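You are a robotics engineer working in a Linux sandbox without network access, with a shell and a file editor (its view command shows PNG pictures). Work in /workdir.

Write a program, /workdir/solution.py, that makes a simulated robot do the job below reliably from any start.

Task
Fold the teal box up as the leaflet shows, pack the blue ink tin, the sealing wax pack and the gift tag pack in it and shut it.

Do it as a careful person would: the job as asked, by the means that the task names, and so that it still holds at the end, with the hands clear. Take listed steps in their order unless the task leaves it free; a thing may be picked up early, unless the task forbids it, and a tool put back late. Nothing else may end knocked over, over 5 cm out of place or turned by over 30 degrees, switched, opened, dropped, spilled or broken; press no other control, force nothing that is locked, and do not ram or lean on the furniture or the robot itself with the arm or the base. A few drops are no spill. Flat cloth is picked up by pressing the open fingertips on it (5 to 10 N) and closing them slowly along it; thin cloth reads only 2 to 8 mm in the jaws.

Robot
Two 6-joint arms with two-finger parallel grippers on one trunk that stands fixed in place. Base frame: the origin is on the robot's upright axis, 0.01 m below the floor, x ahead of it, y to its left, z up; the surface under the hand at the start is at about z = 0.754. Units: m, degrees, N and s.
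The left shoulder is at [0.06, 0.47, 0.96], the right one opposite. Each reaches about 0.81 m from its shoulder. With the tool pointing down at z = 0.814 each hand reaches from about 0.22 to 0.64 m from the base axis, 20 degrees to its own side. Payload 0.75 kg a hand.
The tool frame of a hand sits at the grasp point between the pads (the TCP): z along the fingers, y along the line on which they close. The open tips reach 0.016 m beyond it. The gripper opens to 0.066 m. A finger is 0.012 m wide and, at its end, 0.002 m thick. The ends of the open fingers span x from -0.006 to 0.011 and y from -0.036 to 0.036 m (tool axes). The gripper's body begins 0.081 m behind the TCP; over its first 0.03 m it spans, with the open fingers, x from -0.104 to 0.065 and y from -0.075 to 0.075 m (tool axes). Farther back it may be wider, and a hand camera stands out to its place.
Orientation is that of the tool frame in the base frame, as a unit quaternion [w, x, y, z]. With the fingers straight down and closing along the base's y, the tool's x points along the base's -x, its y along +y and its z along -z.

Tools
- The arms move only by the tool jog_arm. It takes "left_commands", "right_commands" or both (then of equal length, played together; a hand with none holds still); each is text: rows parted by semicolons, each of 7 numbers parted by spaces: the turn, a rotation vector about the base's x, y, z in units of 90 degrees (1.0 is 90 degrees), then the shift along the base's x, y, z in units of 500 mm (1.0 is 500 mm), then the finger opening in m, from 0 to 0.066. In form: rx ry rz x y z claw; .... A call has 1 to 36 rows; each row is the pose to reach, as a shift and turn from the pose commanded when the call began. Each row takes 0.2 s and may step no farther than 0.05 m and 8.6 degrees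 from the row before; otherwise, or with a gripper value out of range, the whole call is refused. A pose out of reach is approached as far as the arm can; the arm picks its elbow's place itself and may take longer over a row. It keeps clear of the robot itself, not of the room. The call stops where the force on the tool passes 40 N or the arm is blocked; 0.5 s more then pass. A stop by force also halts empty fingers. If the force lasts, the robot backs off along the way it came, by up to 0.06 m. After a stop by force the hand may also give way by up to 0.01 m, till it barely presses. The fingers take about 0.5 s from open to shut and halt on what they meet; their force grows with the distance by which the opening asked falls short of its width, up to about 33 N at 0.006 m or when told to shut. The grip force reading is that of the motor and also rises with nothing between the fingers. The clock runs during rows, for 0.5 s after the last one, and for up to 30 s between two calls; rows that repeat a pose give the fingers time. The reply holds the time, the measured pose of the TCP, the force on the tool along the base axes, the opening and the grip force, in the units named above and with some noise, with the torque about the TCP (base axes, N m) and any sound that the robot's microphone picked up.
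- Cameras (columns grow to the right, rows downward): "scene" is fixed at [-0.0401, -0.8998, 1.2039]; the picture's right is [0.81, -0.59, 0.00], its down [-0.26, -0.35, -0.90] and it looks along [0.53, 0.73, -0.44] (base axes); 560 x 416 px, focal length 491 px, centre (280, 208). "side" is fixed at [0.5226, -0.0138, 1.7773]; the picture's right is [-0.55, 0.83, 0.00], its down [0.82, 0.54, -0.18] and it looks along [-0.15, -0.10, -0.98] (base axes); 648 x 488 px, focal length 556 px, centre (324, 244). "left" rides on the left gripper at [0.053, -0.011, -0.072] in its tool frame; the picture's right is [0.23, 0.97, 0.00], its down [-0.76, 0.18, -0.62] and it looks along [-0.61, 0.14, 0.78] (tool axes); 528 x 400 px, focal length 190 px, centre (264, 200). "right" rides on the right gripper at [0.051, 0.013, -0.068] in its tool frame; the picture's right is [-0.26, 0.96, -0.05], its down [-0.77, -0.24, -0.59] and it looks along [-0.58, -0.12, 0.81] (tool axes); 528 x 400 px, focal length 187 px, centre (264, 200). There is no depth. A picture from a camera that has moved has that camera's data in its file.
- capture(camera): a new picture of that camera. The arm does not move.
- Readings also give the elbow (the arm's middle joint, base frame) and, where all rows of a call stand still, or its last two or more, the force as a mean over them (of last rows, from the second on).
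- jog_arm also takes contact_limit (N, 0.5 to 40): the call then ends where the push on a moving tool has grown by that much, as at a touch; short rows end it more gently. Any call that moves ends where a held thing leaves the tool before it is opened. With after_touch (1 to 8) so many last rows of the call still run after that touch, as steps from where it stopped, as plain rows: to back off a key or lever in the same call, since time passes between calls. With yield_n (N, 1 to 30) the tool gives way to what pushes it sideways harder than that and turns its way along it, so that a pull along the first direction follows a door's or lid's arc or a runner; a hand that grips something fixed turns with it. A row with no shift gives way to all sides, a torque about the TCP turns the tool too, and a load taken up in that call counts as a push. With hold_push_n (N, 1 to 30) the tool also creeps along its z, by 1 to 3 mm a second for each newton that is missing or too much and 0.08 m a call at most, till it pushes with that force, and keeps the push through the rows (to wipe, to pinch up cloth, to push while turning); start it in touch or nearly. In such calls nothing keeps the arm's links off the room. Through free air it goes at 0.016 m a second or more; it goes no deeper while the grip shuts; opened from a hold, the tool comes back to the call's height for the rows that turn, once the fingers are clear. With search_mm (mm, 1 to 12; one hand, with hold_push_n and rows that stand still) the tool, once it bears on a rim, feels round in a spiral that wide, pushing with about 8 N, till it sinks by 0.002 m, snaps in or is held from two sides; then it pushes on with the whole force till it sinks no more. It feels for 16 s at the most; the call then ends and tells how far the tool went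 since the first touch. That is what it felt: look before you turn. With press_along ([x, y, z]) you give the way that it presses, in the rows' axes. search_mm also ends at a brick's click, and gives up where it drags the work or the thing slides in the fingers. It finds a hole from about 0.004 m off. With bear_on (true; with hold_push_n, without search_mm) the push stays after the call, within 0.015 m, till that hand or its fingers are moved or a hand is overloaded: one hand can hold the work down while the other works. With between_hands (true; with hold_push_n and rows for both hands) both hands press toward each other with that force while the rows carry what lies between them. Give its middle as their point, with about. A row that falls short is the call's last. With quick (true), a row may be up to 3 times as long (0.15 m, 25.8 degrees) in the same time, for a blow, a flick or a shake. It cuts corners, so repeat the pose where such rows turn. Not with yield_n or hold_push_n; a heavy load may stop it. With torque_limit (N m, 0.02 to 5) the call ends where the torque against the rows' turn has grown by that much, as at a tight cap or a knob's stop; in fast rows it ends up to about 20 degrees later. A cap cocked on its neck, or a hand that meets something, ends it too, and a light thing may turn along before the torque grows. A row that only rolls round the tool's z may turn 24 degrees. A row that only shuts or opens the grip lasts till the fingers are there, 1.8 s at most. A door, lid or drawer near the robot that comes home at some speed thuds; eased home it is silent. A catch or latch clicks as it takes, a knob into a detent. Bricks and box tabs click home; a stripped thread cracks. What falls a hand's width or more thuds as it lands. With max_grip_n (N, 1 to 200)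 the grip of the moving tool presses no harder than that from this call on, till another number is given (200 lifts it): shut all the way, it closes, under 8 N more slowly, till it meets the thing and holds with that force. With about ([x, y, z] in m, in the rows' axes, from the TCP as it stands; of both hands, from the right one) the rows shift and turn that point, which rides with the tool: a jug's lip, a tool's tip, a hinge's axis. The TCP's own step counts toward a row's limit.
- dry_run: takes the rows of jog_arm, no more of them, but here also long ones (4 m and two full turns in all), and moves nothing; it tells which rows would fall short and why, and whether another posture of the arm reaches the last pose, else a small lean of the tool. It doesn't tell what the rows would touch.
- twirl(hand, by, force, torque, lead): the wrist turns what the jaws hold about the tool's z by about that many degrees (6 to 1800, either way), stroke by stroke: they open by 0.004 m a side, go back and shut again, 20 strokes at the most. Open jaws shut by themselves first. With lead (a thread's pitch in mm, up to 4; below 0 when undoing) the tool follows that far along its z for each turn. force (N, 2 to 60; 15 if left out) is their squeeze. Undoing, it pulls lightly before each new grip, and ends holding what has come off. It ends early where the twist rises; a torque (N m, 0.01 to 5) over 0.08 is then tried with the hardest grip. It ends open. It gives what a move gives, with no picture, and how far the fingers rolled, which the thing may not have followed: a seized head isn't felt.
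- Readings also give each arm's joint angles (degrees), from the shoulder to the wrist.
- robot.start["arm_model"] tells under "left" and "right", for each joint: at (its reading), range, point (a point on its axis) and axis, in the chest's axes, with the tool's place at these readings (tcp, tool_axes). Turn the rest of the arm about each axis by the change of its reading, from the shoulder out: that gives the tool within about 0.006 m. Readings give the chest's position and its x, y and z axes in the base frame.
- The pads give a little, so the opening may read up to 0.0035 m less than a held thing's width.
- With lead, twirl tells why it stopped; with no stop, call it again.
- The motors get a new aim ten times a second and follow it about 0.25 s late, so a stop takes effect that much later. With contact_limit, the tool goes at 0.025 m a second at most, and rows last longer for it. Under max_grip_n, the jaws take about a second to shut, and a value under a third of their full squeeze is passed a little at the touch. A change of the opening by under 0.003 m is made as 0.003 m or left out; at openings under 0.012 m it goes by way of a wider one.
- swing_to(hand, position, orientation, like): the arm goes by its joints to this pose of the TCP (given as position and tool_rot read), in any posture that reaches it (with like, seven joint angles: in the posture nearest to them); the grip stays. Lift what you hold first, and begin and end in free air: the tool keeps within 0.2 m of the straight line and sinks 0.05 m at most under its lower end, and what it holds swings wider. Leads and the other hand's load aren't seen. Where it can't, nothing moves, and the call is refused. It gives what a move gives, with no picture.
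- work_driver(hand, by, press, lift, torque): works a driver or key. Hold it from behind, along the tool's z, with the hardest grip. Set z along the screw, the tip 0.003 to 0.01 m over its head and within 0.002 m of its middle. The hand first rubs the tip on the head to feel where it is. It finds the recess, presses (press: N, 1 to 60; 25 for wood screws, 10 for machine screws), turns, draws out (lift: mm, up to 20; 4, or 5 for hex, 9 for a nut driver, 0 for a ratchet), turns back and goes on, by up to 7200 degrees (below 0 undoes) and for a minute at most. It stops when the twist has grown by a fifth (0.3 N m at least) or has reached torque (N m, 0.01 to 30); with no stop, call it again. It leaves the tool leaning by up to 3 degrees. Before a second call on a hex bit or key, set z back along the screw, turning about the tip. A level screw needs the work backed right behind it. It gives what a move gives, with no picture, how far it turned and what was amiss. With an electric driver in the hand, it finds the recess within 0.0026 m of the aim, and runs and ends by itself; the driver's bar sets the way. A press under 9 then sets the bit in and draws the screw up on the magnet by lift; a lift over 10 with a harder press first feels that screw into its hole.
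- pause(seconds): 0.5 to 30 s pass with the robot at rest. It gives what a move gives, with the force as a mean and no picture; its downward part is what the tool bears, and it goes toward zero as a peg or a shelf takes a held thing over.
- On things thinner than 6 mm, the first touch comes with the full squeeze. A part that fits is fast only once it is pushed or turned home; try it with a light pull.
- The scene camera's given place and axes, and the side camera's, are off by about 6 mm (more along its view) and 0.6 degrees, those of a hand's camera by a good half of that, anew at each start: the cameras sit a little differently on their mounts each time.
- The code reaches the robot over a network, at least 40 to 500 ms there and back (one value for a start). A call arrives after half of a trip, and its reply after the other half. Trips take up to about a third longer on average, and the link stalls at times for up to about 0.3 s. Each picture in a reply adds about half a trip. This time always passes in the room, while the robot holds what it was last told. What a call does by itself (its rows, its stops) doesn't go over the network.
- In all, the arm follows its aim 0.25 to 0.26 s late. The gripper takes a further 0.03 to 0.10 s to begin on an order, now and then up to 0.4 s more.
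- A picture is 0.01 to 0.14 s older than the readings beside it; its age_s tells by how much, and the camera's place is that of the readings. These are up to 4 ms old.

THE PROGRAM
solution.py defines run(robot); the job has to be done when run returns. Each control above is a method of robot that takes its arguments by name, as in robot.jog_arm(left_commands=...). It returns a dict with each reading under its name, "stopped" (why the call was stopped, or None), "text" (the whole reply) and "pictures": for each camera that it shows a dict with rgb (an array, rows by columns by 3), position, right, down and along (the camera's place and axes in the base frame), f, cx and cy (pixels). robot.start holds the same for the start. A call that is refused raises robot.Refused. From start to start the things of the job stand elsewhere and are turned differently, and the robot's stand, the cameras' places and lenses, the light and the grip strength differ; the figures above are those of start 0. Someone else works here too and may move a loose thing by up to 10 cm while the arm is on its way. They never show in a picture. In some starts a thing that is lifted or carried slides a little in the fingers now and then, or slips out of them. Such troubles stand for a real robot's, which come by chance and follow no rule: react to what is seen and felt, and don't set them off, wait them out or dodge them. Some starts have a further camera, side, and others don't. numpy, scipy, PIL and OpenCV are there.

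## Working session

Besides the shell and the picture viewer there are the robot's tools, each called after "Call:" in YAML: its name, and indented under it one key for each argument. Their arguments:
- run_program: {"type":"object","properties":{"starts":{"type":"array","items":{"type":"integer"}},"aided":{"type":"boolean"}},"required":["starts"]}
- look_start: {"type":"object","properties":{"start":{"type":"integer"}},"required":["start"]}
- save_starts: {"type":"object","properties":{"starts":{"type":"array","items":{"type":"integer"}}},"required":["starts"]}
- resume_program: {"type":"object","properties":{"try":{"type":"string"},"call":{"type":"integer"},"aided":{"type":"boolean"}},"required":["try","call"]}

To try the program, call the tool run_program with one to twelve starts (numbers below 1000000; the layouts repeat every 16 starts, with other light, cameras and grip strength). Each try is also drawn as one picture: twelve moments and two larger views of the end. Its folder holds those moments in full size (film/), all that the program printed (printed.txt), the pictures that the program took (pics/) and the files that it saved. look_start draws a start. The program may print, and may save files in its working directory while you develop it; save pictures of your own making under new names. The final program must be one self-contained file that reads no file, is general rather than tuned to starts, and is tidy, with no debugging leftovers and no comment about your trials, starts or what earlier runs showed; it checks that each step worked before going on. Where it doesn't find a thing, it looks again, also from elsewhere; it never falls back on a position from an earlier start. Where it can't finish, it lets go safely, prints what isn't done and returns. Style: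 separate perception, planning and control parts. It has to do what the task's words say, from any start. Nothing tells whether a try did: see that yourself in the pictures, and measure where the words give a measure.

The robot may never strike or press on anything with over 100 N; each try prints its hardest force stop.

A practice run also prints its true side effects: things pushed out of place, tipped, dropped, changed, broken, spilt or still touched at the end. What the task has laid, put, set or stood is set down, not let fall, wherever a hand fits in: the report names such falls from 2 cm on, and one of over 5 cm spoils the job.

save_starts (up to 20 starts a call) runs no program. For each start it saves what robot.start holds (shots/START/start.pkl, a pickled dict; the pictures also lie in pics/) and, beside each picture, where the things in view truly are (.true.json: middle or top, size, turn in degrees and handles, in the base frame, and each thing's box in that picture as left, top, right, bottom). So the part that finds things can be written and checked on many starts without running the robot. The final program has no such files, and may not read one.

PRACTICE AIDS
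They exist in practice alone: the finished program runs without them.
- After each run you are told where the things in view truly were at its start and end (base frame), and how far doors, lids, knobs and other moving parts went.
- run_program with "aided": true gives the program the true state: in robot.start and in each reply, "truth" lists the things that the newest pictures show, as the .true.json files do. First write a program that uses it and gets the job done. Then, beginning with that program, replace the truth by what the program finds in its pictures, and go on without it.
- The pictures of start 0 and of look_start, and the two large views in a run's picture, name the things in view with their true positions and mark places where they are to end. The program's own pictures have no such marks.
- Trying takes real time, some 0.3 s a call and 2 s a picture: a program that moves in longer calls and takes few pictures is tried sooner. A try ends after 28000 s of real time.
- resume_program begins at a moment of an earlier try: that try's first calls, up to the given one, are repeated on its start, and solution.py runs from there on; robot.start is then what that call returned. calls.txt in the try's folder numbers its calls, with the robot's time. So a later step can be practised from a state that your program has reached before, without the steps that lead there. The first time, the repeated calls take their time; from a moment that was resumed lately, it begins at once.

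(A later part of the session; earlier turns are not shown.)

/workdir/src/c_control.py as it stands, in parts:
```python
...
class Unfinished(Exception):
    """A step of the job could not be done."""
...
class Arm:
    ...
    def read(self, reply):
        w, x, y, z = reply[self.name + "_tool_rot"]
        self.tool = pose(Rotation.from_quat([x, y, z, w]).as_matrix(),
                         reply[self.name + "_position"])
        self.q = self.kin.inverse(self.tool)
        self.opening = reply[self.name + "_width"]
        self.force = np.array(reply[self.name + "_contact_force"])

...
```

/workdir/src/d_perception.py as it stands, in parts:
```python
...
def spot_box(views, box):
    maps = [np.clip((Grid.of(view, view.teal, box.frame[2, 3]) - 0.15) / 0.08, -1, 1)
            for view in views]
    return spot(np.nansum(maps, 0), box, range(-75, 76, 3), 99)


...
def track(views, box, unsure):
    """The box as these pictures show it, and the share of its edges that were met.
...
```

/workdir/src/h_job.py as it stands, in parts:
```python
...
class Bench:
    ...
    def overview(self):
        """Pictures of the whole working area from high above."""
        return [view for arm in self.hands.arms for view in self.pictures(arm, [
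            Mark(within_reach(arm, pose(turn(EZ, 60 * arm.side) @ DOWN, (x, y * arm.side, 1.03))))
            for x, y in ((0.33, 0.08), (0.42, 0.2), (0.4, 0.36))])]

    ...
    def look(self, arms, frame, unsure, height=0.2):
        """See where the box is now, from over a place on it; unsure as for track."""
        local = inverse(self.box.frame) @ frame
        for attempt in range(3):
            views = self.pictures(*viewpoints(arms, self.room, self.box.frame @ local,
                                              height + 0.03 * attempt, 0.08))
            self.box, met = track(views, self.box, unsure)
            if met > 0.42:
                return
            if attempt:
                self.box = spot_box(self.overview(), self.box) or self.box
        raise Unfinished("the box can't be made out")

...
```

```bash
cd /workdir && python3 - <<'E'
import re
p='src/h_job.py'; s=open(p).read()
old=s[s.index("            self.box, met = track(views, self.box, unsure)"):s.index("        raise Unfinished(\"the box can't be made out\")")]
new='''            seen, met = track(views, self.box, unsure)
            if met > 0.45:
                self.box = seen
                return
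            self.box = spot_box(self.overview() if attempt else views, self.box) or seen
'''
s=s.replace(old,new); open(p,'w').write(s)
E
./mk a
```

```text
(no output)
```

Call:
run_program:
  starts: [7,2,13,10]
  aided: true

```text
start 7: the program ran to its end; ended at 683 s after 311 calls; force stops 0; side effects: none; picture: runs/051_start7/film.png
truly, at the start (base frame, m): teal box middle [0.454, -0.204, 0.75], turned 173.0 degrees; blue ink tin middle [0.536, 0.052, 0.762], turned -168.0 degrees; teal box inside top [0.453, -0.205, 0.752], turned 173.0 degrees; sealing wax pack middle [0.526, 0.165, 0.763], turned 176.0 degrees; gift tag pack middle [0.509, 0.238, 0.762], turned -3.0 degrees; teal box right side middle [0.334, -0.189, 0.75], turned to 0.0 degrees (shut 90.0, open 0.0); teal box right front ear middle [0.347, -0.082, 0.75], turned to -0.0 degrees (shut 90.0, open 0.0); picking tray middle [0.518, 0.139, 0.755], turned 6.0 degrees; teal box right back ear middle [0.321, -0.295, 0.75], turned to 0.0 degrees (shut 90.0, open 0.0); teal box inner wall middle [0.474, -0.037, 0.75], turned to -0.0 degrees (shut 90.0, open 0.0); teal box front wall middle [0.467, -0.096, 0.75], turned to -0.0 degrees (shut 90.0, open 0.0); teal box wall top middle [0.471, -0.066, 0.75], turned to -0.0 degrees (shut 90.0, open 0.0); teal box back wall middle [0.44, -0.311, 0.75], turned to -0.0 degrees (shut 90.0, open 0.0); teal box right lid wing middle [0.318, -0.403, 0.75], turned to 0.0 degrees (shut 90.0, open 0.0); teal box left side middle [0.573, -0.219, 0.75], turned to 0.0 degrees (shut 90.0, open 0.0); teal box left front ear middle [0.587, -0.112, 0.75], turned to -0.0 degrees (shut 90.0, open 0.0)
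truly, at the end (base frame, m): teal box middle [0.356, -0.2, 0.751], turned 164.0 degrees; blue ink tin middle [0.536, 0.053, 0.762], turned -168.0 degrees; teal box inside top [0.356, -0.201, 0.752], turned 164.0 degrees; sealing wax pack middle [0.526, 0.166, 0.763], turned 176.0 degrees; gift tag pack middle [0.51, 0.239, 0.762], turned -3.0 degrees; teal box lid middle [0.298, -0.403, 0.75], turned to 0.0 degrees (shut 90.0, open 0.0); teal box left back ear middle [0.41, -0.296, 0.787], turned to 90.5 degrees (shut 90.0, open 0.0); teal box right back ear middle [0.26, -0.253, 0.787], turned to 91.0 degrees (shut 90.0, open 0.0); teal box back wall middle [0.327, -0.304, 0.75], turned to -0.0 degrees (shut 90.0, open 0.0); teal box lid flap middle [0.272, -0.497, 0.751], turned to 0.0 degrees (shut 90.0, open 0.0); teal box left lid wing middle [0.403, -0.436, 0.751], turned to 0.3 degrees (shut 90.0, open 0.0); teal box right lid wing middle [0.192, -0.376, 0.751], turned to 0.2 degrees (shut 90.0, open 0.0); teal box left side middle [0.457, -0.228, 0.775], turned to 65.6 degrees (shut 90.0, open 0.0); teal box right side middle [0.255, -0.171, 0.775], turned to 66.2 degrees (shut 90.0, open 0.0); teal box left front ear middle [0.453, -0.146, 0.787], turned to 89.8 degrees (shut 90.0, open 0.0); teal box right front ear middle [0.303, -0.103, 0.787], turned to 90.6 degrees (shut 90.0, open 0.0)
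truly, parts that move: teal box right side turns from 90 (shut) to 0 (open) degrees: 0 at the start, 0 to 138.5 on the way, 66.2 at the end; teal box right front ear turns from 90 (shut) to 0 (open) degrees: -0 at the start, -7.8 to 155.9 on the way, 90.6 at the end; teal box right back ear turns from 90 (shut) to 0 (open) degrees: 0 at the start, -7.8 to 153.6 on the way, 91 at the end; teal box inner wall turns from 90 (shut) to 0 (open) degrees: -0 at the start, -0.4 to 6.7 on the way, -0.3 at the end; teal box front wall turns from 90 (shut) to 0 (open) degrees: -0 at the start, -2.5 to 114.9 on the way, 55.6 at the end; teal box wall top turns from 90 (shut) to 0 (open) degrees: -0 at the start, -0.6 to 10.5 on the way, -0.5 at the end; teal box back wall turns from 90 (shut) to 0 (open) degrees: -0 at the start, -1.7 to 0.7 on the way, -0 at the end; teal box right lid wing turns from 90 (shut) to 0 (open) degrees: 0 at the start, 0 to 0.2 on the way, 0.2 at the end
lock the front wall |  297 met 0.35 moved -24 2 6 err -1 2 0.5 FW 53/56 WT 84/-0 IW 98/-0 FS 83/66 NS 84/66

FAILED the box can't be made out

start 2: the program ran to its end; ended at 1011 s after 454 calls; force stops 1, the hardest at 40 N; side effects: none; picture: runs/051_start2/film.png
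truly, at the start (base frame, m): teal box middle [0.352, -0.146, 0.738], turned -175.0 degrees; blue ink tin middle [0.332, 0.157, 0.75], turned 83.0 degrees; teal box inside top [0.352, -0.147, 0.74], turned -175.0 degrees; sealing wax pack middle [0.401, 0.175, 0.75], turned -64.0 degrees; gift tag pack middle [0.463, 0.219, 0.749], turned 37.0 degrees; picking tray middle [0.402, 0.184, 0.742], turned -70.0 degrees; teal box right side middle [0.232, -0.157, 0.738], turned to 0.0 degrees (shut 90.0, open 0.0); teal box right front ear middle [0.222, -0.049, 0.738], turned to -0.0 degrees (shut 90.0, open 0.0); teal box front wall middle [0.342, -0.038, 0.738], turned to -0.0 degrees (shut 90.0, open 0.0); teal box wall top middle [0.34, -0.008, 0.738], turned to -0.0 degrees (shut 90.0, open 0.0); teal box inner wall middle [0.337, 0.021, 0.738], turned to -0.0 degrees (shut 90.0, open 0.0); teal box right back ear middle [0.242, -0.264, 0.738], turned to 0.0 degrees (shut 90.0, open 0.0); teal box back wall middle [0.362, -0.254, 0.738], turned to -0.0 degrees (shut 90.0, open 0.0); teal box left side middle [0.472, -0.135, 0.738], turned to 0.0 degrees (shut 90.0, open 0.0); teal box left front ear middle [0.462, -0.028, 0.738], turned to -0.0 degrees (shut 90.0, open 0.0); teal box left back ear middle [0.482, -0.242, 0.738], turned to 0.0 degrees (shut 90.0, open 0.0)
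truly, at the end (base frame, m): teal box middle [0.331, -0.1, 0.738], turned 180.0 degrees; blue ink tin middle [0.332, 0.157, 0.75], turned 83.0 degrees; teal box inside top [0.331, -0.101, 0.74], turned 180.0 degrees; sealing wax pack middle [0.401, 0.175, 0.75], turned -64.0 degrees; gift tag pack middle [0.463, 0.219, 0.749], turned 37.0 degrees; teal box lid flap middle [0.33, -0.409, 0.738], turned to 0.0 degrees (shut 90.0, open 0.0); teal box lid middle [0.33, -0.311, 0.738], turned to -0.2 degrees (shut 90.0, open 0.0); teal box right lid wing middle [0.22, -0.314, 0.738], turned to 0.3 degrees (shut 90.0, open 0.0); teal box left lid wing middle [0.44, -0.315, 0.738], turned to 0.1 degrees (shut 90.0, open 0.0); teal box right back ear middle [0.26, -0.177, 0.77], turned to 91.7 degrees (shut 90.0, open 0.0); teal box left back ear middle [0.402, -0.178, 0.77], turned to 89.9 degrees (shut 90.0, open 0.0); teal box back wall middle [0.331, -0.208, 0.738], turned to 0.1 degrees (shut 90.0, open 0.0); picking tray middle [0.402, 0.184, 0.742], turned -70.0 degrees; teal box right side middle [0.231, -0.1, 0.764], turned to 77.8 degrees (shut 90.0, open 0.0); box leaflet middle [0.64, -0.241, 0.869], turned -102.0 degrees; teal box left side middle [0.431, -0.1, 0.764], turned to 77.5 degrees (shut 90.0, open 0.0)
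truly, parts that move: teal box right side turns from 90 (shut) to 0 (open) degrees: 0 at the start, 0 to 137.8 on the way, 77.8 at the end; teal box right front ear turns from 90 (shut) to 0 (open) degrees: -0 at the start, -7.7 to 141.7 on the way, 84.5 at the end; teal box front wall turns from 90 (shut) to 0 (open) degrees: -0 at the start, -2.3 to 96.2 on the way, 53.3 at the end; teal box wall top turns from 90 (shut) to 0 (open) degrees: -0 at the start, -0.1 to 57.9 on the way, 29.5 at the end; teal box inner wall turns from 90 (shut) to 0 (open) degrees: -0 at the start, -0 to 11.5 on the way, 1.2 at the end; teal box right back ear turns from 90 (shut) to 0 (open) degrees: 0 at the start, -7.7 to 154.5 on the way, 91.7 at the end; teal box back wall turns from 90 (shut) to 0 (open) degrees: -0 at the start, -2.3 to 0.4 on the way, 0.1 at the end; teal box left side turns from 90 (shut) to 0 (open) degrees: 0 at the start, 0 to 138.8 on the way, 77.5 at the end
fold the lid's wings |  -0.6 fwing -2/0
 [r6 25]  452 met 0.65 moved -0 0 0 err -1 -3 -0.6 fwing -3/0

FAILED the far wing doesn't stay folded

start 13: the program ran to its end; ended at 1355 s after 551 calls; force stops 0; side effects: none; picture: runs/051_start13/film.png
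truly, at the start (base frame, m): teal box middle [0.271, 0.004, 0.754], turned -173.0 degrees; blue ink tin middle [0.447, 0.282, 0.766], turned -120.0 degrees; teal box inside top [0.272, 0.002, 0.756], turned -173.0 degrees; sealing wax pack middle [0.374, 0.307, 0.767], turned -139.0 degrees; gift tag pack middle [0.291, 0.353, 0.766], turned -3.0 degrees; teal box front wall middle [0.258, 0.111, 0.754], turned to -0.0 degrees (shut 90.0, open 0.0); teal box left side middle [0.391, 0.019, 0.754], turned to 0.0 degrees (shut 90.0, open 0.0); teal box wall top middle [0.254, 0.141, 0.754], turned to -0.0 degrees (shut 90.0, open 0.0); teal box left front ear middle [0.377, 0.126, 0.754], turned to -0.0 degrees (shut 90.0, open 0.0); teal box back wall middle [0.285, -0.104, 0.754], turned to -0.0 degrees (shut 90.0, open 0.0); teal box inner wall middle [0.25, 0.17, 0.754], turned to -0.0 degrees (shut 90.0, open 0.0); teal box right side middle [0.152, -0.012, 0.754], turned to 0.0 degrees (shut 90.0, open 0.0); teal box left back ear middle [0.405, -0.087, 0.754], turned to 0.0 degrees (shut 90.0, open 0.0); dish soap middle [0.537, 0.461, 0.865], turned 168.0 degrees; teal box right back ear middle [0.166, -0.118, 0.754], turned to 0.0 degrees (shut 90.0, open 0.0); picking tray middle [0.364, 0.313, 0.759], turned 62.0 degrees
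truly, at the end (base frame, m): teal box middle [0.362, -0.282, 0.754], turned -169.0 degrees; blue ink tin middle [0.447, 0.282, 0.766], turned -120.0 degrees; teal box inside top [0.362, -0.283, 0.756], turned -169.0 degrees; sealing wax pack middle [0.374, 0.307, 0.767], turned -139.0 degrees; gift tag pack middle [0.291, 0.353, 0.766], turned -3.0 degrees; teal box right back ear middle [0.308, -0.372, 0.786], turned to 90.3 degrees (shut 90.0, open 0.0); teal box right side middle [0.265, -0.301, 0.78], turned to 78.6 degrees (shut 90.0, open 0.0); teal box right lid wing middle [0.317, -0.509, 0.775], turned to 92.9 degrees (shut 90.0, open 0.0); teal box back wall middle [0.383, -0.388, 0.754], turned to -0.0 degrees (shut 90.0, open 0.0); teal box left back ear middle [0.445, -0.345, 0.785], turned to 89.0 degrees (shut 90.0, open 0.0); picking tray middle [0.364, 0.313, 0.759], turned 62.0 degrees; teal box lid middle [0.403, -0.489, 0.754], turned to 0.0 degrees (shut 90.0, open 0.0); teal box right front ear middle [0.277, -0.215, 0.786], turned to 83.7 degrees (shut 90.0, open 0.0); teal box inner wall middle [0.34, -0.172, 0.826], turned to 1.0 degrees (shut 90.0, open 0.0); dish soap middle [0.537, 0.461, 0.865], turned 168.0 degrees; teal box left lid wing middle [0.489, -0.475, 0.775], turned to 95.4 degrees (shut 90.0, open 0.0)
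truly, parts that move: teal box front wall turns from 90 (shut) to 0 (open) degrees: -0 at the start, -3.1 to 98.4 on the way, 48.2 at the end; teal box left side turns from 90 (shut) to 0 (open) degrees: 0 at the start, 0 to 138.8 on the way, 80.5 at the end; teal box wall top turns from 90 (shut) to 0 (open) degrees: -0 at the start, -0.1 to 87.8 on the way, 49.5 at the end; teal box left front ear turns from 90 (shut) to 0 (open) degrees: -0 at the start, -7.5 to 141.5 on the way, 83.4 at the end; teal box back wall turns from 90 (shut) to 0 (open) degrees: -0 at the start, -1.7 to 0.4 on the way, -0 at the end; teal box inner wall turns from 90 (shut) to 0 (open) degrees: -0 at the start, -2.2 to 14.3 on the way, 1 at the end; teal box right side turns from 90 (shut) to 0 (open) degrees: 0 at the start, 0 to 134.9 on the way, 78.6 at the end; teal box left back ear turns from 90 (shut) to 0 (open) degrees: 0 at the start, -7.5 to 151.9 on the way, 89 at the end
fold the back wall up | 549 met 0.73 moved -0 -64 12 err -3 1 -0.5 FW 58/48 WT 84/50 IW 98/1 BW -1/-0

FAILED the back wall doesn't stay folded

start 10: the program ran to its end; ended at 1237 s after 567 calls; force stops 1, the hardest at 40 N; side effects: none; picture: runs/051_start10/film.png
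truly, at the start (base frame, m): teal box middle [0.377, -0.246, 0.746], turned 176.0 degrees; blue ink tin middle [0.42, 0.008, 0.757], turned -63.0 degrees; teal box inside top [0.377, -0.248, 0.748], turned 176.0 degrees; sealing wax pack middle [0.436, 0.101, 0.757], turned -63.0 degrees; gift tag pack middle [0.483, 0.195, 0.758], turned 155.0 degrees; picking tray middle [0.449, 0.101, 0.751], turned -27.0 degrees; teal box back wall middle [0.369, -0.354, 0.746], turned to -0.0 degrees (shut 90.0, open 0.0); teal box left side middle [0.498, -0.255, 0.746], turned to 0.0 degrees (shut 90.0, open 0.0); teal box front wall middle [0.385, -0.138, 0.746], turned to -0.0 degrees (shut 90.0, open 0.0); teal box right side middle [0.257, -0.238, 0.746], turned to 0.0 degrees (shut 90.0, open 0.0); teal box left back ear middle [0.49, -0.362, 0.746], turned to 0.0 degrees (shut 90.0, open 0.0); teal box wall top middle [0.387, -0.109, 0.746], turned to -0.0 degrees (shut 90.0, open 0.0); teal box inner wall middle [0.389, -0.079, 0.746], turned to -0.0 degrees (shut 90.0, open 0.0); teal box left front ear middle [0.505, -0.148, 0.746], turned to -0.0 degrees (shut 90.0, open 0.0); teal box right back ear middle [0.249, -0.345, 0.746], turned to 0.0 degrees (shut 90.0, open 0.0); teal box right front ear middle [0.265, -0.13, 0.746], turned to -0.0 degrees (shut 90.0, open 0.0)
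truly, at the end (base frame, m): teal box middle [0.398, -0.29, 0.746], turned -161.0 degrees; blue ink tin middle [0.421, 0.013, 0.757], turned -62.0 degrees; teal box inside top [0.398, -0.292, 0.748], turned -161.0 degrees; sealing wax pack middle [0.436, 0.105, 0.757], turned -63.0 degrees; gift tag pack middle [0.483, 0.198, 0.758], turned 155.0 degrees; teal box right back ear middle [0.358, -0.386, 0.777], turned to 90.7 degrees (shut 90.0, open 0.0); teal box right side middle [0.305, -0.322, 0.773], turned to 81.1 degrees (shut 90.0, open 0.0); teal box right lid wing middle [0.384, -0.522, 0.767], turned to 92.2 degrees (shut 90.0, open 0.0); teal box right front ear middle [0.306, -0.237, 0.777], turned to 84.7 degrees (shut 90.0, open 0.0); teal box back wall middle [0.433, -0.392, 0.746], turned to 0.1 degrees (shut 90.0, open 0.0); teal box inner wall middle [0.359, -0.178, 0.821], turned to 1.1 degrees (shut 90.0, open 0.0); teal box left back ear middle [0.489, -0.341, 0.778], turned to 89.5 degrees (shut 90.0, open 0.0); teal box wall top middle [0.36, -0.182, 0.791], turned to 30.3 degrees (shut 90.0, open 0.0); teal box lid middle [0.467, -0.49, 0.746], turned to -0.1 degrees (shut 90.0, open 0.0); teal box front wall middle [0.365, -0.197, 0.767], turned to 51.5 degrees (shut 90.0, open 0.0); teal box left side middle [0.491, -0.258, 0.773], turned to 80.2 degrees (shut 90.0, open 0.0)
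truly, parts that move: teal box back wall turns from 90 (shut) to 0 (open) degrees: -0 at the start, -1.7 to 1.4 on the way, 0.1 at the end; teal box left side turns from 90 (shut) to 0 (open) degrees: 0 at the start, 0 to 137.7 on the way, 80.2 at the end; teal box front wall turns from 90 (shut) to 0 (open) degrees: -0 at the start, -2.1 to 95.5 on the way, 51.5 at the end; teal box right side turns from 90 (shut) to 0 (open) degrees: 0 at the start, 0 to 136.3 on the way, 81.1 at the end; teal box left back ear turns from 90 (shut) to 0 (open) degrees: 0 at the start, -5.5 to 152.5 on the way, 89.5 at the end; teal box wall top turns from 90 (shut) to 0 (open) degrees: -0 at the start, -0.2 to 59.1 on the way, 30.3 at the end; teal box inner wall turns from 90 (shut) to 0 (open) degrees: -0 at the start, -0 to 11.5 on the way, 1.1 at the end; teal box left front ear turns from 90 (shut) to 0 (open) degrees: -0 at the start, -5.5 to 141.7 on the way, 83.8 at the end
fold the back wall up |  WT 82/30 IW 98/1 BW 2/0
  566 met 0.76 moved 16 135 -5 err -4 1 -0.1 BW -0/0

FAILED the back wall doesn't stay folded
```

```bash
cd /workdir && ./last 13 | cut -c1-150
```

```text
#### runs/051_start13
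== find the box: z 0.7522 [('blue', array([450., 280.])), ('seal', array([374., 308.])), ('gift', array([294., 352.]))]
MARK call 47 t 88.7
== fold the sides up:  [l1 25] [r17 -63] [l1 25]  59 met 0.80 moved -2 1 0 err -1 0 -0.4 FS 12/11
 [l1 25]  70 met 0.77 moved -5 0 1 err -1 0 -0.4 FS 24/24
 [l1 25]  78 met 0.76 moved -7 -2 1 err -0 0 -0.4 FS 33/32
 [l1 23]  86 met 0.74 moved -11 -0 1 err -1 0 -0.4 FS 41/41
 [l5 12]  94 met 0.76 moved -0 0 -0 err -0 1 -0.4 FS 59/58
 [r10 25 -> 325 -60 0] [r4 -0]  103 met 0.83 moved -25 18 4 err -1 -1 -0.3
 [r10 17]  112 met 0.88 moved -3 -2 -0 err -3 -1 -0.6 FS 80/80
 [r11 22 -> 400 -280 20] [r8 9]  120 met 0.86 moved 6 4 0 err -3 1 -0.5
 [r11 25]   ! 126 stopped in row 14 (right hand): the held thing left the tool
  132 met 0.79 moved 6 -1 -0 err -4 1 -0.5 NS 14/16
 [r11 25]  143 met 0.79 moved 6 -0 -0 err -3 1 -0.4 NS 27/29
 [r11 25]  151 met 0.76 moved 11 -1 -1 err -3 1 -0.3 NS 36/37
 [r11 25]  159 met 0.75 moved 2 -1 -0 err -3 1 -0.5 NS 56/56
 [r11 25 -> 390 -260 20] [r9 25]  167 met 0.94 moved 11 -7 0 err -3 1 -0.6
 [r11 19]  176 met 0.87 moved 4 1 0 err -3 1 -0.5 NS 79/79
MARK call 177 t 374.4
== fold the far back ear in:  [r18 25]  190 met 0.87 moved 1 -1 0 err -3 1 -0.4 FBE 90/90
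MARK call 191 t 422.1
== fold the near back ear in:  [r26 25]  205 met 0.91 moved -2 -2 -0 err -3 1 -0.2 NBE 91/92
MARK call 206 t 471.8
== fold the far front ear in:  [r25 21]  219 met 0.81 moved 0 -1 -0 err -3 1 -0.5 FFE 85/84
MARK call 220 t 522.9
== fold the near front ear in:  [r21 17]  233 met 0.88 moved -1 -1 -0 err -3 1 -0.4 NFE 85/85
MARK call 234 t 574.3
== start the front wall:  [r25 19]     237   NS=79 NFE=85 NBE=92 FFE=84 FS=81 FBE=90 | box 3 -1 0 | l e -3 -1 -1 w50 F -1 8 23
     238   NS=86 | box 2 -2 0 | r e 3 -1 -0 w2 F 4 0 2
     240   WT=2 FW=47 NS=88 BW=-2 | box 1 26 -0 tilt 49 | r e 3 -7 -2 w2 F -2 -6 -6
     241   FW=29 | box 0 8 -1 tilt 29 | r e 3 4 4 w2 F 4 4 2
     242   | box 0 8 -1 tilt 29 | l e -3 -3 2 w50 F 0 1 -5
     244   FW=24 | box 0 -2 -0 tilt 1 | r e 3 -1 2 w2 F 1 -1 6
     245   NS=79 BW=-0 | box 0 -2 -0 | r e -1 0 -0 w30 F -1 -0 -4
  250 met 0.74 moved -2 -0 -0 err -3 2 -0.0 FW 25/24
MARK call 251 t 626.2
== lock the front wall:  [l0 25 -> 315 -100 10] [r18 2]     254   FS=88 | box 5 -2 0 | r e -1 0 1 w2 F 2 1 8
     255   FS=90 | box -21 181 -9 | r e 1 -1 1 w2 F -9 -6 3
     256   FS=81 | box -21 181 -9 | r e -0 1 1 w30 F -0 -0 -5
  261 met 0.80 moved 6 -3 0 err -1 1 -0.4
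 [l0 21]     264   | box 1 -1 0 | r e -1 0 -1 w9 F -0 -0 21
     265   IW=6 WT=6 FW=83 FFE=88 NFE=88 | box 2 -3 -0 | l e 4 1 0 w4 F -1 8 2
     266   WT=8 FW=91 FFE=95 NFE=95 | box 2 -3 -0 | l e 1 0 -0 w66 F 1 2 2
     267   WT=13 IW=10 FW=95 FFE=121 NFE=117 NS=78 FS=79 | box 2 -3 -0 | l e 5 3 -2 w66 F -2 10 5
     268   WT=22 FW=98 IW=11 FFE=128 NFE=139 FS=73 | box 2 -3 -0 | l e 5 -1 3 w66 F -1 7 9
     269   WT=32 FFE=125 NFE=135 NS=75 FS=72 | box 2 -3 -0 | l e 5 -4 7 w66 F -1 4 11
     271   WT=53 FW=96 FFE=119 NFE=118 FS=74 | box 2 -3 -0 | l e 5 -6 9 w66 F 1 0 13
     272   WT=54 FW=98 IW=13 FFE=125 NFE=131 FS=76 | box 3 -6 -0 | l e 9 2 9 w65 F -6 27 20
     273   FFE=127 NFE=129 | box 3 -6 -0 | l e 9 1 10 w61 F -4 24 18
     274   WT=57 FFE=128 | box 3 -11 -0 | r e 0 0 0 w9 F -1 -1 -4
     276   WT=60 FFE=131 NFE=133 FS=77 NS=76 | box 4 -14 -0 | l e 9 -9 20 w53 F -2 10 16
     277   | box 4 -14 -0 | l e 9 -14 29 w45 F -2 12 20
     278   WT=62 FFE=132 | box 4 -14 -0 | l e 9 -20 36 w37 F -2 9 23
     279   IW=12 FFE=134 NFE=134 NS=78 | box 4 -15 -0 | l e 9 -23 40 w28 F -1 6 23
     280   WT=78 IW=5 FW=85 FFE=118 NFE=118 | box 4 -16 -0 | l e 9 -22 45 w0 F 3 -8 20
     281   WT=84 IW=1 FFE=120 NFE=120 FS=80 NS=80 | box 4 -16 -0 | l e 9 -21 44 w0 F -2 12 31
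     282   FW=92 FFE=133 NFE=133 FS=86 NS=86 | box 4 -16 -0 | l e 9 -20 41 w16 F 3 -7 19
     283   WT=87 IW=-1 FFE=128 NFE=131 | box 4 -16 -0 | l e 9 -17 41 w7 F 1 -2 20
     284   FFE=127 | box 4 -16 -0 | l e 9 -18 41 w4 F -3 13 30
     285   WT=82 IW=1 FFE=108 NFE=120 NS=85 | box 4 -20 -0 | l e 9 -16 41 w15 F 1 -2 20
     286   WT=76 FW=86 FFE=96 NFE=102 FS=84 NS=82 | box 4 -20 -0 | l e 9 -18 43 w0 F -1 4 21
     287   WT=82 IW=-1 NS=84 | box 4 -20 -0 | l e 9 -17 43 w0 F -3 15 32
     288   WT=84 FW=91 FFE=104 NFE=111 FS=88 NS=86 | box 4 -21 -0 | l e 9 -17 41 w15 F 1 -4 19
     289   WT=50 FW=58 FFE=84 NFE=85 FS=81 NS=79 | box 2 -56 1 | l e 3 -1 1 w60 F 0 -0 -4
  293 met 0.60 moved -3 -64 1 err -2 1 -0.5 FW 58/56 WT 84/50 IW 98/-0
 [r2 25]     297   FW=52 WT=48 IW=0 | box 3 -1 0 | r e -10 -10 -23 w40 F -0 -0 3
     298   | box 3 -1 0 | r e 1 1 -0 w40 F 1 1 -4
MARK call 299 t 739.4
== fold the lid's wings:  [r6 25]   ! 305 right hand out of reach, : row 11 (row 11: the arm can't take that pose from this posture
  313 met 0.85 moved -6 1 -2 err -1 0 -0.2 fwing 8/9
 [r7 25]   ! 319 right hand out of reach, : row 11 (row 11: the arm can't take that pose from this posture
  327 met 0.85 moved -18 2 -1 err -1 1 -0.5 fwing 18/18
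 [r7 25]   ! 333 right hand out of reach, : row 10 (row 10: the arm can't take that pose from this posture
  341 met 0.85 moved -12 3 -2 err -1 1 -0.5 fwing 23/23
 [r7 18]   ! 344 right hand out of reach, : row 7 (row 7: the arm can't take that pose from this posture
  352 met 0.71 moved -7 1 -2 err -1 0 -0.3 fwing 29/30
 [r7 25 -> 310 -160 5] [r18 25]  360 met 0.92 moved 2 0 -0 err -2 1 -0.4 WT 84/48 IW 98/0
 [r7 25]   ! 363 right hand out of reach, : row 8 (row 8: the arm can't take that pose from this posture
  371 met 0.60 moved -9 5 -3 err -3 2 0.1 fwing 42/35
 [r7 25]   ! 374 right hand out of reach, : row 8 (row 8: joint 6 at its end (1 is at the shoulder)
  382 met 0.60 moved -21 15 -2 err -3 -0 0.2 fwing 46/45
 [r6 23]  390 met 0.66 moved -2 -1 -0 err -2 -0 -0.1 fwing 63/62
 [r6 25 -> 300 -140 5] [r12 25]  398 met 0.69 moved 2 -0 0 err -2 0 -0.3 FW 58/51 WT 84/48 IW 98/0
 [r6 25]   ! 401 right hand out of reach, : row 6 (row 6: the arm can't take that pose from this posture
  409 met 0.66 moved -13 5 -6 err -3 0 -0.4 fwing 62/62
 [r8 17]  418 met 0.67 moved -6 -2 -1 err -3 0 -0.3 fwing 96/96
 [r7 25 -> 320 -140 20] [r12 25]  426 met 0.70 moved 4 0 0 err -2 1 -0.1 FW 58/51 WT 84/48 IW 98/0
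 [r7 25]  437 met 0.77 moved 6 1 1 err -2 1 -0.3 nwing 19/21
 [r7 25]  448 met 0.79 moved 7 2 1 err -2 1 -0.5 nwing 29/30
 [r7 25]  456 met 0.63 moved 6 2 2 err -2 1 -0.3 nwing 42/43
 [r7 25]  464 met 0.63 moved 2 0 -0 err -1 1 -0.6 nwing 58/58
 [r7 25]  473 met 0.60 moved 2 0 0 err -2 1 -0.3 nwing 93/93
MARK call 474 t 1132.5
== fold the lid's flap:  [r6 25]  485 met 0.79 moved -0 11 -0 err -1 0 -0.3 LF 20/18
 [r6 25]  493 met 0.74 moved -4 16 1 err -2 -1 -0.0 LF 39/32
 [r6 25]  501 met 0.80 moved 1 3 -1 err -1 0 -0.5 LF 48/46
MARK call 502 t 1188.1
== fold the back wall up:  [r0 25]     505   FW=45 fwing=95 LF=46 nwing=93 FBE=89 | box 3 -62 -12 | l e -3 7 -16 w0 F 1 0 2
     506   | box 3 -62 -12 | r e -2 1 -1 w0 F 2 -0 0
     508   NBE=90 | box 3 -62 -12 | r e 0 -1 -1 w0 F -7 -8 -2
     509   | box 3 -62 -12 | r e -1 -1 -1 w30 F -0 -1 -4
     510   FW=50 | box 1 -63 -12 | l e -1 -1 1 w22 F 2 -7 -3
  515 met 0.29 moved 2 -48 -12 err -3 15 -0.3 FW 58/50 WT 84/50 IW 98/1 BW 4/-0
  519 met 0.84 moved 9 137 -4 err -3 -0 -0.2 BW -1/-0
 [r0 25]     522   FW=47 | box 3 -59 -13 | l e -4 8 -21 w0 F 2 -1 2
     523   | box 3 -59 -13 | r e -1 -1 -0 w0 F 1 -1 2
     525   | box 3 -59 -13 | r e 0 -1 -1 w0 F -5 -6 -1
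     526   | box 3 -59 -13 | r e 1 0 -2 w30 F -1 -0 -4
     527   FW=50 | box 1 -61 -12 | l e 1 -1 0 w22 F 5 -7 -2
  532 met 0.22 moved 5 -27 -12 err -3 34 -0.5 FW 58/50 WT 84/50 IW 98/1 BW 6/0
  536 met 0.82 moved 10 134 -5 err -3 -0 -0.5 BW -1/0
 [r2 15]     539   FW=44 | box 3 -64 13 | l e -5 9 -20 w0 F 1 -2 2
     540   | box 3 -63 13 | r e 1 0 0 w0 F 3 -1 2
     542   | box 3 -64 13 | r e -0 0 1 w0 F -5 -6 -2
     543   | box 3 -64 13 | r e -0 -1 -1 w30 F -0 -1 -3
     544   FW=48 | box 3 -64 13 | l e -1 -1 1 w22 F 3 -8 -4
  549 met 0.73 moved -0 -64 12 err -3 1 -0.5 FW 58/48 WT 84/50 IW 98/1 BW -1/-0

FAILED the back wall doesn't stay folded
```

```bash
cd /workdir; ls old/exp; ls runs | tail -30
```

```text
dev.py
e1.py
e10.py
e11.py
e12.py
e13.py
e14.py
e15.py
e16.py
e17.py
e18.py
e19.py
e2.py
e20.py
e21.py
e3.py
e4.py
e5.py
e6.py
e7.py
e8.py
e9.py
fl.py
none.py
031_start1
032_start1
033_start1
034_start1
035_start1
036_start1
037_start1
038_start1
039_start1
040_start1
041_start1
042_start1
043_start1
044_start1
045_start1
046_start1
047_start1
048_start1
049_start10
049_start13
049_start2
049_start7
050_start10
050_start13
050_start2
050_start7
051_start10
051_start13
051_start2
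051_start7
```

```bash
cd /workdir && for s in 7 2 10; do ./last $s | sed -n '/== start the front/,/== fold the lid.s wings/p' | cut -c1-130 | head -32; done
```

```text
== start the front wall:  [r25 25]     219   NS=82 NFE=85 NBE=91 FFE=84 FS=82 FBE=91 | box 0 -3 -0 | l e -2 -0 -1 w50 F 1 -0 20
     220   NS=86 | box 0 -3 -0 | r e 2 -1 0 w2 F 3 -0 3
     222   WT=2 FW=47 NS=89 NFE=86 BW=-2 | box 0 25 -0 tilt 49 | r e 4 -7 -2 w2 F -0 -8 -3
     223   FW=28 NS=88 NFE=84 | box 0 7 -0 tilt 29 | r e 3 3 3 w2 F 6 6 -2
     224   | box -2 5 -1 tilt 28 | l e -1 -1 1 w50 F -0 0 -3
     226   NS=90 FW=24 | box -2 -3 -1 tilt 1 | r e 2 1 2 w2 F 1 0 4
     227   NS=82 BW=-0 | box -2 -3 -1 | r e -0 1 0 w30 F -1 -0 -4
  232 met 0.75 moved -3 -0 -0 err -0 3 0.5 FW 27/24
MARK call 233 t 540.9
== lock the front wall:  [l1 16 -> 405 -80 -15] [r13 25]     236   NS=89 | box -5 -3 -1 | r e -1 -1 -1 w2 F 2 -0 2
     237   | box 36 155 -21 tilt 1 | r e 1 -2 1 w2 F -4 -7 1
     238   NS=82 | box 36 155 -21 tilt 1 | r e -0 -0 -0 w30 F 1 -1 -4
  243 met 0.68 moved 1 -4 -2 err 1 0 0.0
 [l1 13]     246   FW=36 | box -1 -0 0 | r e 0 -2 -1 w10 F 2 -1 24
     247   IW=5 WT=6 FW=83 FFE=88 NFE=88 | box -1 -0 0 | l e 3 5 -1 w5 F -8 6 2
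     248   FW=91 FFE=92 NFE=92 | box -1 -0 0 | l e 4 6 -0 w66 F 0 0 2
     249   WT=9 FW=92 FFE=104 NFE=106 FS=81 | box -1 -0 0 | l e 8 14 -2 w66 F -7 8 4
     250   WT=10 FW=94 IW=7 FFE=120 NFE=124 NS=81 | box -1 -0 0 | l e 12 20 -4 w66 F -7 10 4
     251   WT=6 FW=98 IW=2 FFE=127 FS=74 NS=78 NFE=141 | box -1 -0 0 | l e 13 19 -1 w66 F -4 8 8
     253   FW=104 WT=4 FFE=139 FS=68 NS=69 NFE=144 | box -1 -0 -0 | l e 13 13 4 w66 F -4 6 9
     254   FW=109 WT=10 FFE=155 FS=65 NS=65 NFE=155 | box 1 -2 -1 | l e 16 29 1 w65 F -17 20 13
     255   FW=114 WT=8 FS=57 NS=57 | box 1 -2 -1 | l e 16 23 2 w60 F -10 12 9
     256   WT=3 FFE=151 FS=54 NFE=151 NS=54 | box -10 -23 -0 | r e 0 0 1 w10 F 0 0 -4
     258   WT=1 FW=79 FFE=91 NFE=92 FS=65 NS=66 | box -13 -60 -0 | l e -3 2 -7 w52 F -8 6 2
     259   FW=73 FFE=90 NFE=91 | box -13 -72 0 | l e -2 3 -7 w44 F -10 6 2
     260   FW=70 | box -13 -80 1 | l e -3 1 -7 w36 F -9 7 2
     261   FW=64 | box -13 -94 0 | l e -0 4 -4 w28 F -10 9 3
     262   FW=62 | box -13 -95 0 | l e 0 -0 -0 w0 F 10 -8 -3
     263   IW=-0 WT=-0 FW=48 | box -13 -123 1 | l e -4 5 -11 w0 F -8 8 2
     264   FW=51 | box -13 -123 1 | l e 1 -0 -1 w15 F 11 -10 -4
     265   | box -13 -123 1 | l e -2 0 -1 w0 F 3 -4 -4
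     266   FW=48 | box -13 -123 1 | l e -3 5 -11 w0 F -11 10 3
== start the front wall:  [r24 24 -> 350 -160 -5] [r12 25]     239   FS=89 FFE=84 FBE=90 NFE=84 NBE=92 NS=81 | box 2 3 1 | r e -2 
     240   | box 28 -16 -0 | r e -0 -0 -1 w2 F -5 -5 1
     241   FS=82 | box 28 -15 -0 | r e 1 -1 1 w30 F -0 1 -4
  245 met 0.84 moved 3 1 -0 err -2 -3 -0.3
 [r24 24]     248   | box 2 3 0 | l e -3 -2 1 w50 F 3 -3 22
     249   NS=84 | box 2 3 0 | r e 1 1 -1 w3 F 2 1 3
     251   FW=50 WT=2 NS=90 NFE=90 BW=-2 | box 1 32 0 tilt 50 | r e 5 -6 -4 w2 F -1 -11 -4
     252   FW=28 NS=88 NFE=84 | box 2 13 0 tilt 28 | r e 4 3 2 w2 F 5 8 -2
     253   | box -1 11 -1 tilt 28 | l e -3 -3 1 w50 F 0 -0 -4
     255   NS=90 FW=26 | box -2 3 -0 tilt 1 | r e 1 2 2 w2 F 2 4 -1
     256   NS=81 BW=-0 | box -2 3 -0 | r e 1 0 -0 w30 F -0 -0 -4
  261 met 0.81 moved -3 -0 -0 err -1 -3 -0.3 FW 26/26
MARK call 262 t 636.4
== lock the front wall:  [l0 16 -> 325 -100 -0] [r12 25]     265   FS=88 | box 1 3 1 | r e -3 1 -0 w2 F -1 -0 7
     266   | box -26 59 6 | r e 0 -0 0 w2 F -5 -7 1
     267   FS=82 | box -26 59 6 | r e 1 0 1 w30 F 0 -0 -3
  272 met 0.71 moved 3 -1 -0 err -2 -3 -0.2
 [l0 15]     275   | box 2 3 0 | r e -1 0 -0 w10 F -0 -0 24
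     276   IW=5 WT=6 FW=84 FFE=88 NFE=88 | box 2 3 0 | l e 3 2 -0 w5 F -4 7 2
     277   WT=8 IW=7 FW=91 FFE=94 NFE=94 FS=81 | box 2 3 0 | l e 3 3 -2 w66 F -1 2 3
     278   WT=14 IW=10 FW=94 FFE=119 NFE=114 NS=80 | box 2 3 0 | l e 5 6 -1 w65 F -4 10 4
     279   WT=26 FW=96 IW=12 FFE=124 NFE=133 FS=76 | box 2 3 0 | l e 5 2 3 w66 F -3 8 10
     280   WT=45 FFE=116 NFE=124 NS=78 FS=75 | box 2 3 0 | l e 5 -3 6 w66 F -1 3 9
     282   WT=56 FW=95 NFE=117 FS=77 | box 2 3 0 | l e 5 -5 10 w66 F -0 2 11
   ! 283 stopped in row 3 (right hand): the force on the tool passed its limit at 40 N 
  292 met 0.56 moved 1 -1 -0 err -2 -3 -0.4 FW 54/53 WT 81/30 IW 98/1
 [r2 25]     296   IW=1 WT=30 FW=53 FFE=84 NFE=84 | box 2 3 0 | r e 7 1 -2 w40 F 0 1 2
     297   | box 2 3 0 | r e 16 15 26 w40 F 1 0 -3
MARK call 298 t 730.7
== fold the lid's wings:  [r6 25]  309 met 0.61 moved 1 -1 -0 err -1 -4 -0.6 fwing -3/0
== start the front wall:  [r24 25 -> 345 -240 15] [r18 25]     249   FS=89 FBE=91 FFE=84 NBE=92 NFE=85 NS=81 | box 6 -1 -0 | r e -
     250   | box -24 44 10 | r e 0 0 0 w2 F 5 2 -4
     251   FS=81 | box -24 44 10 | r e 1 1 0 w30 F -0 -1 -3
  255 met 0.86 moved 4 1 0 err -3 2 0.1
 [r24 25]     258   | box 3 -2 -0 | l e -5 -3 0 w50 F -1 4 22
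     259   NS=84 | box 3 -2 -0 | r e 1 -1 0 w2 F 3 -1 0
     261   FW=50 NS=89 NFE=93 BW=-2 | box 3 28 -0 tilt 50 | r e 4 -5 -2 w2 F -1 -7 -5
     262   FW=28 NFE=84 | box 3 8 -0 tilt 28 | r e 3 2 3 w2 F 5 3 -0
     263   | box 2 7 -1 tilt 28 | l e -4 -6 1 w50 F 1 1 -3
     265   FW=26 | box 1 -1 -0 | r e 2 1 2 w2 F 1 2 4
     266   NS=81 BW=-0 | box 1 -1 -0 | r e 0 -1 -1 w30 F -1 0 -4
  271 met 0.77 moved -2 0 -0 err -3 1 -0.1 FW 28/26
MARK call 272 t 609.0
== lock the front wall:  [l4 4 -> 330 -140 -10] [r12 25]     275   FS=88 | box 3 -1 1 | r e -2 1 -0 w2 F -2 -1 7
     276   | box 14 94 -24 | r e -1 -1 0 w2 F -8 -3 2
     277   FS=81 | box 14 94 -24 | r e 1 -0 -0 w30 F 0 -1 -4
  282 met 0.74 moved 4 -5 0 err -2 -2 -0.3
 [l2 14]     285   | box 2 2 0 | r e -1 -0 -1 w10 F 0 1 24
     286   IW=5 WT=6 FW=85 NFE=89 FFE=88 | box 4 -0 -1 | l e 6 0 1 w3 F -3 6 3
     287   WT=9 IW=7 FW=92 NFE=98 FFE=98 | box 4 -0 -1 | l e 6 2 1 w66 F -0 2 2
     288   WT=12 IW=8 FW=94 FFE=114 NFE=115 NS=80 FS=80 | box 4 -0 -1 | l e 13 8 -1 w66 F -2 9 5
     289   WT=27 FW=95 IW=12 FFE=122 NFE=128 FS=78 | box 4 -0 -1 | l e 13 4 4 w66 F -2 8 9
     290   WT=38 FFE=120 | box 4 -0 -1 | l e 13 0 9 w66 F 0 5 10
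     292   WT=57 FFE=115 NFE=114 NS=79 | box 4 -0 -1 | l e 13 -2 11 w66 F 0 2 10
   ! 293 left hand out of reach, : row 2 (row 2: the arm can't take that pose from this posture
  303 met 0.63 moved -13 0 -0 err -3 -0 0.2 FW 54/53 WT 82/30 IW 98/1
 [r2 25]     307   FW=53 WT=30 IW=1 NFE=85 FFE=84 | box 3 0 -0 | r e -8 -14 -26 w40 F -1 -0 1
     308   | box 3 0 -0 | r e -2 1 -0 w40 F -0 1 -4
MARK call 309 t 698.2
== fold the lid's wings:  [r6 25]  320 met 0.54 moved 1 -3 -1 err -2 -1 -0.4 fwing 7/9
```

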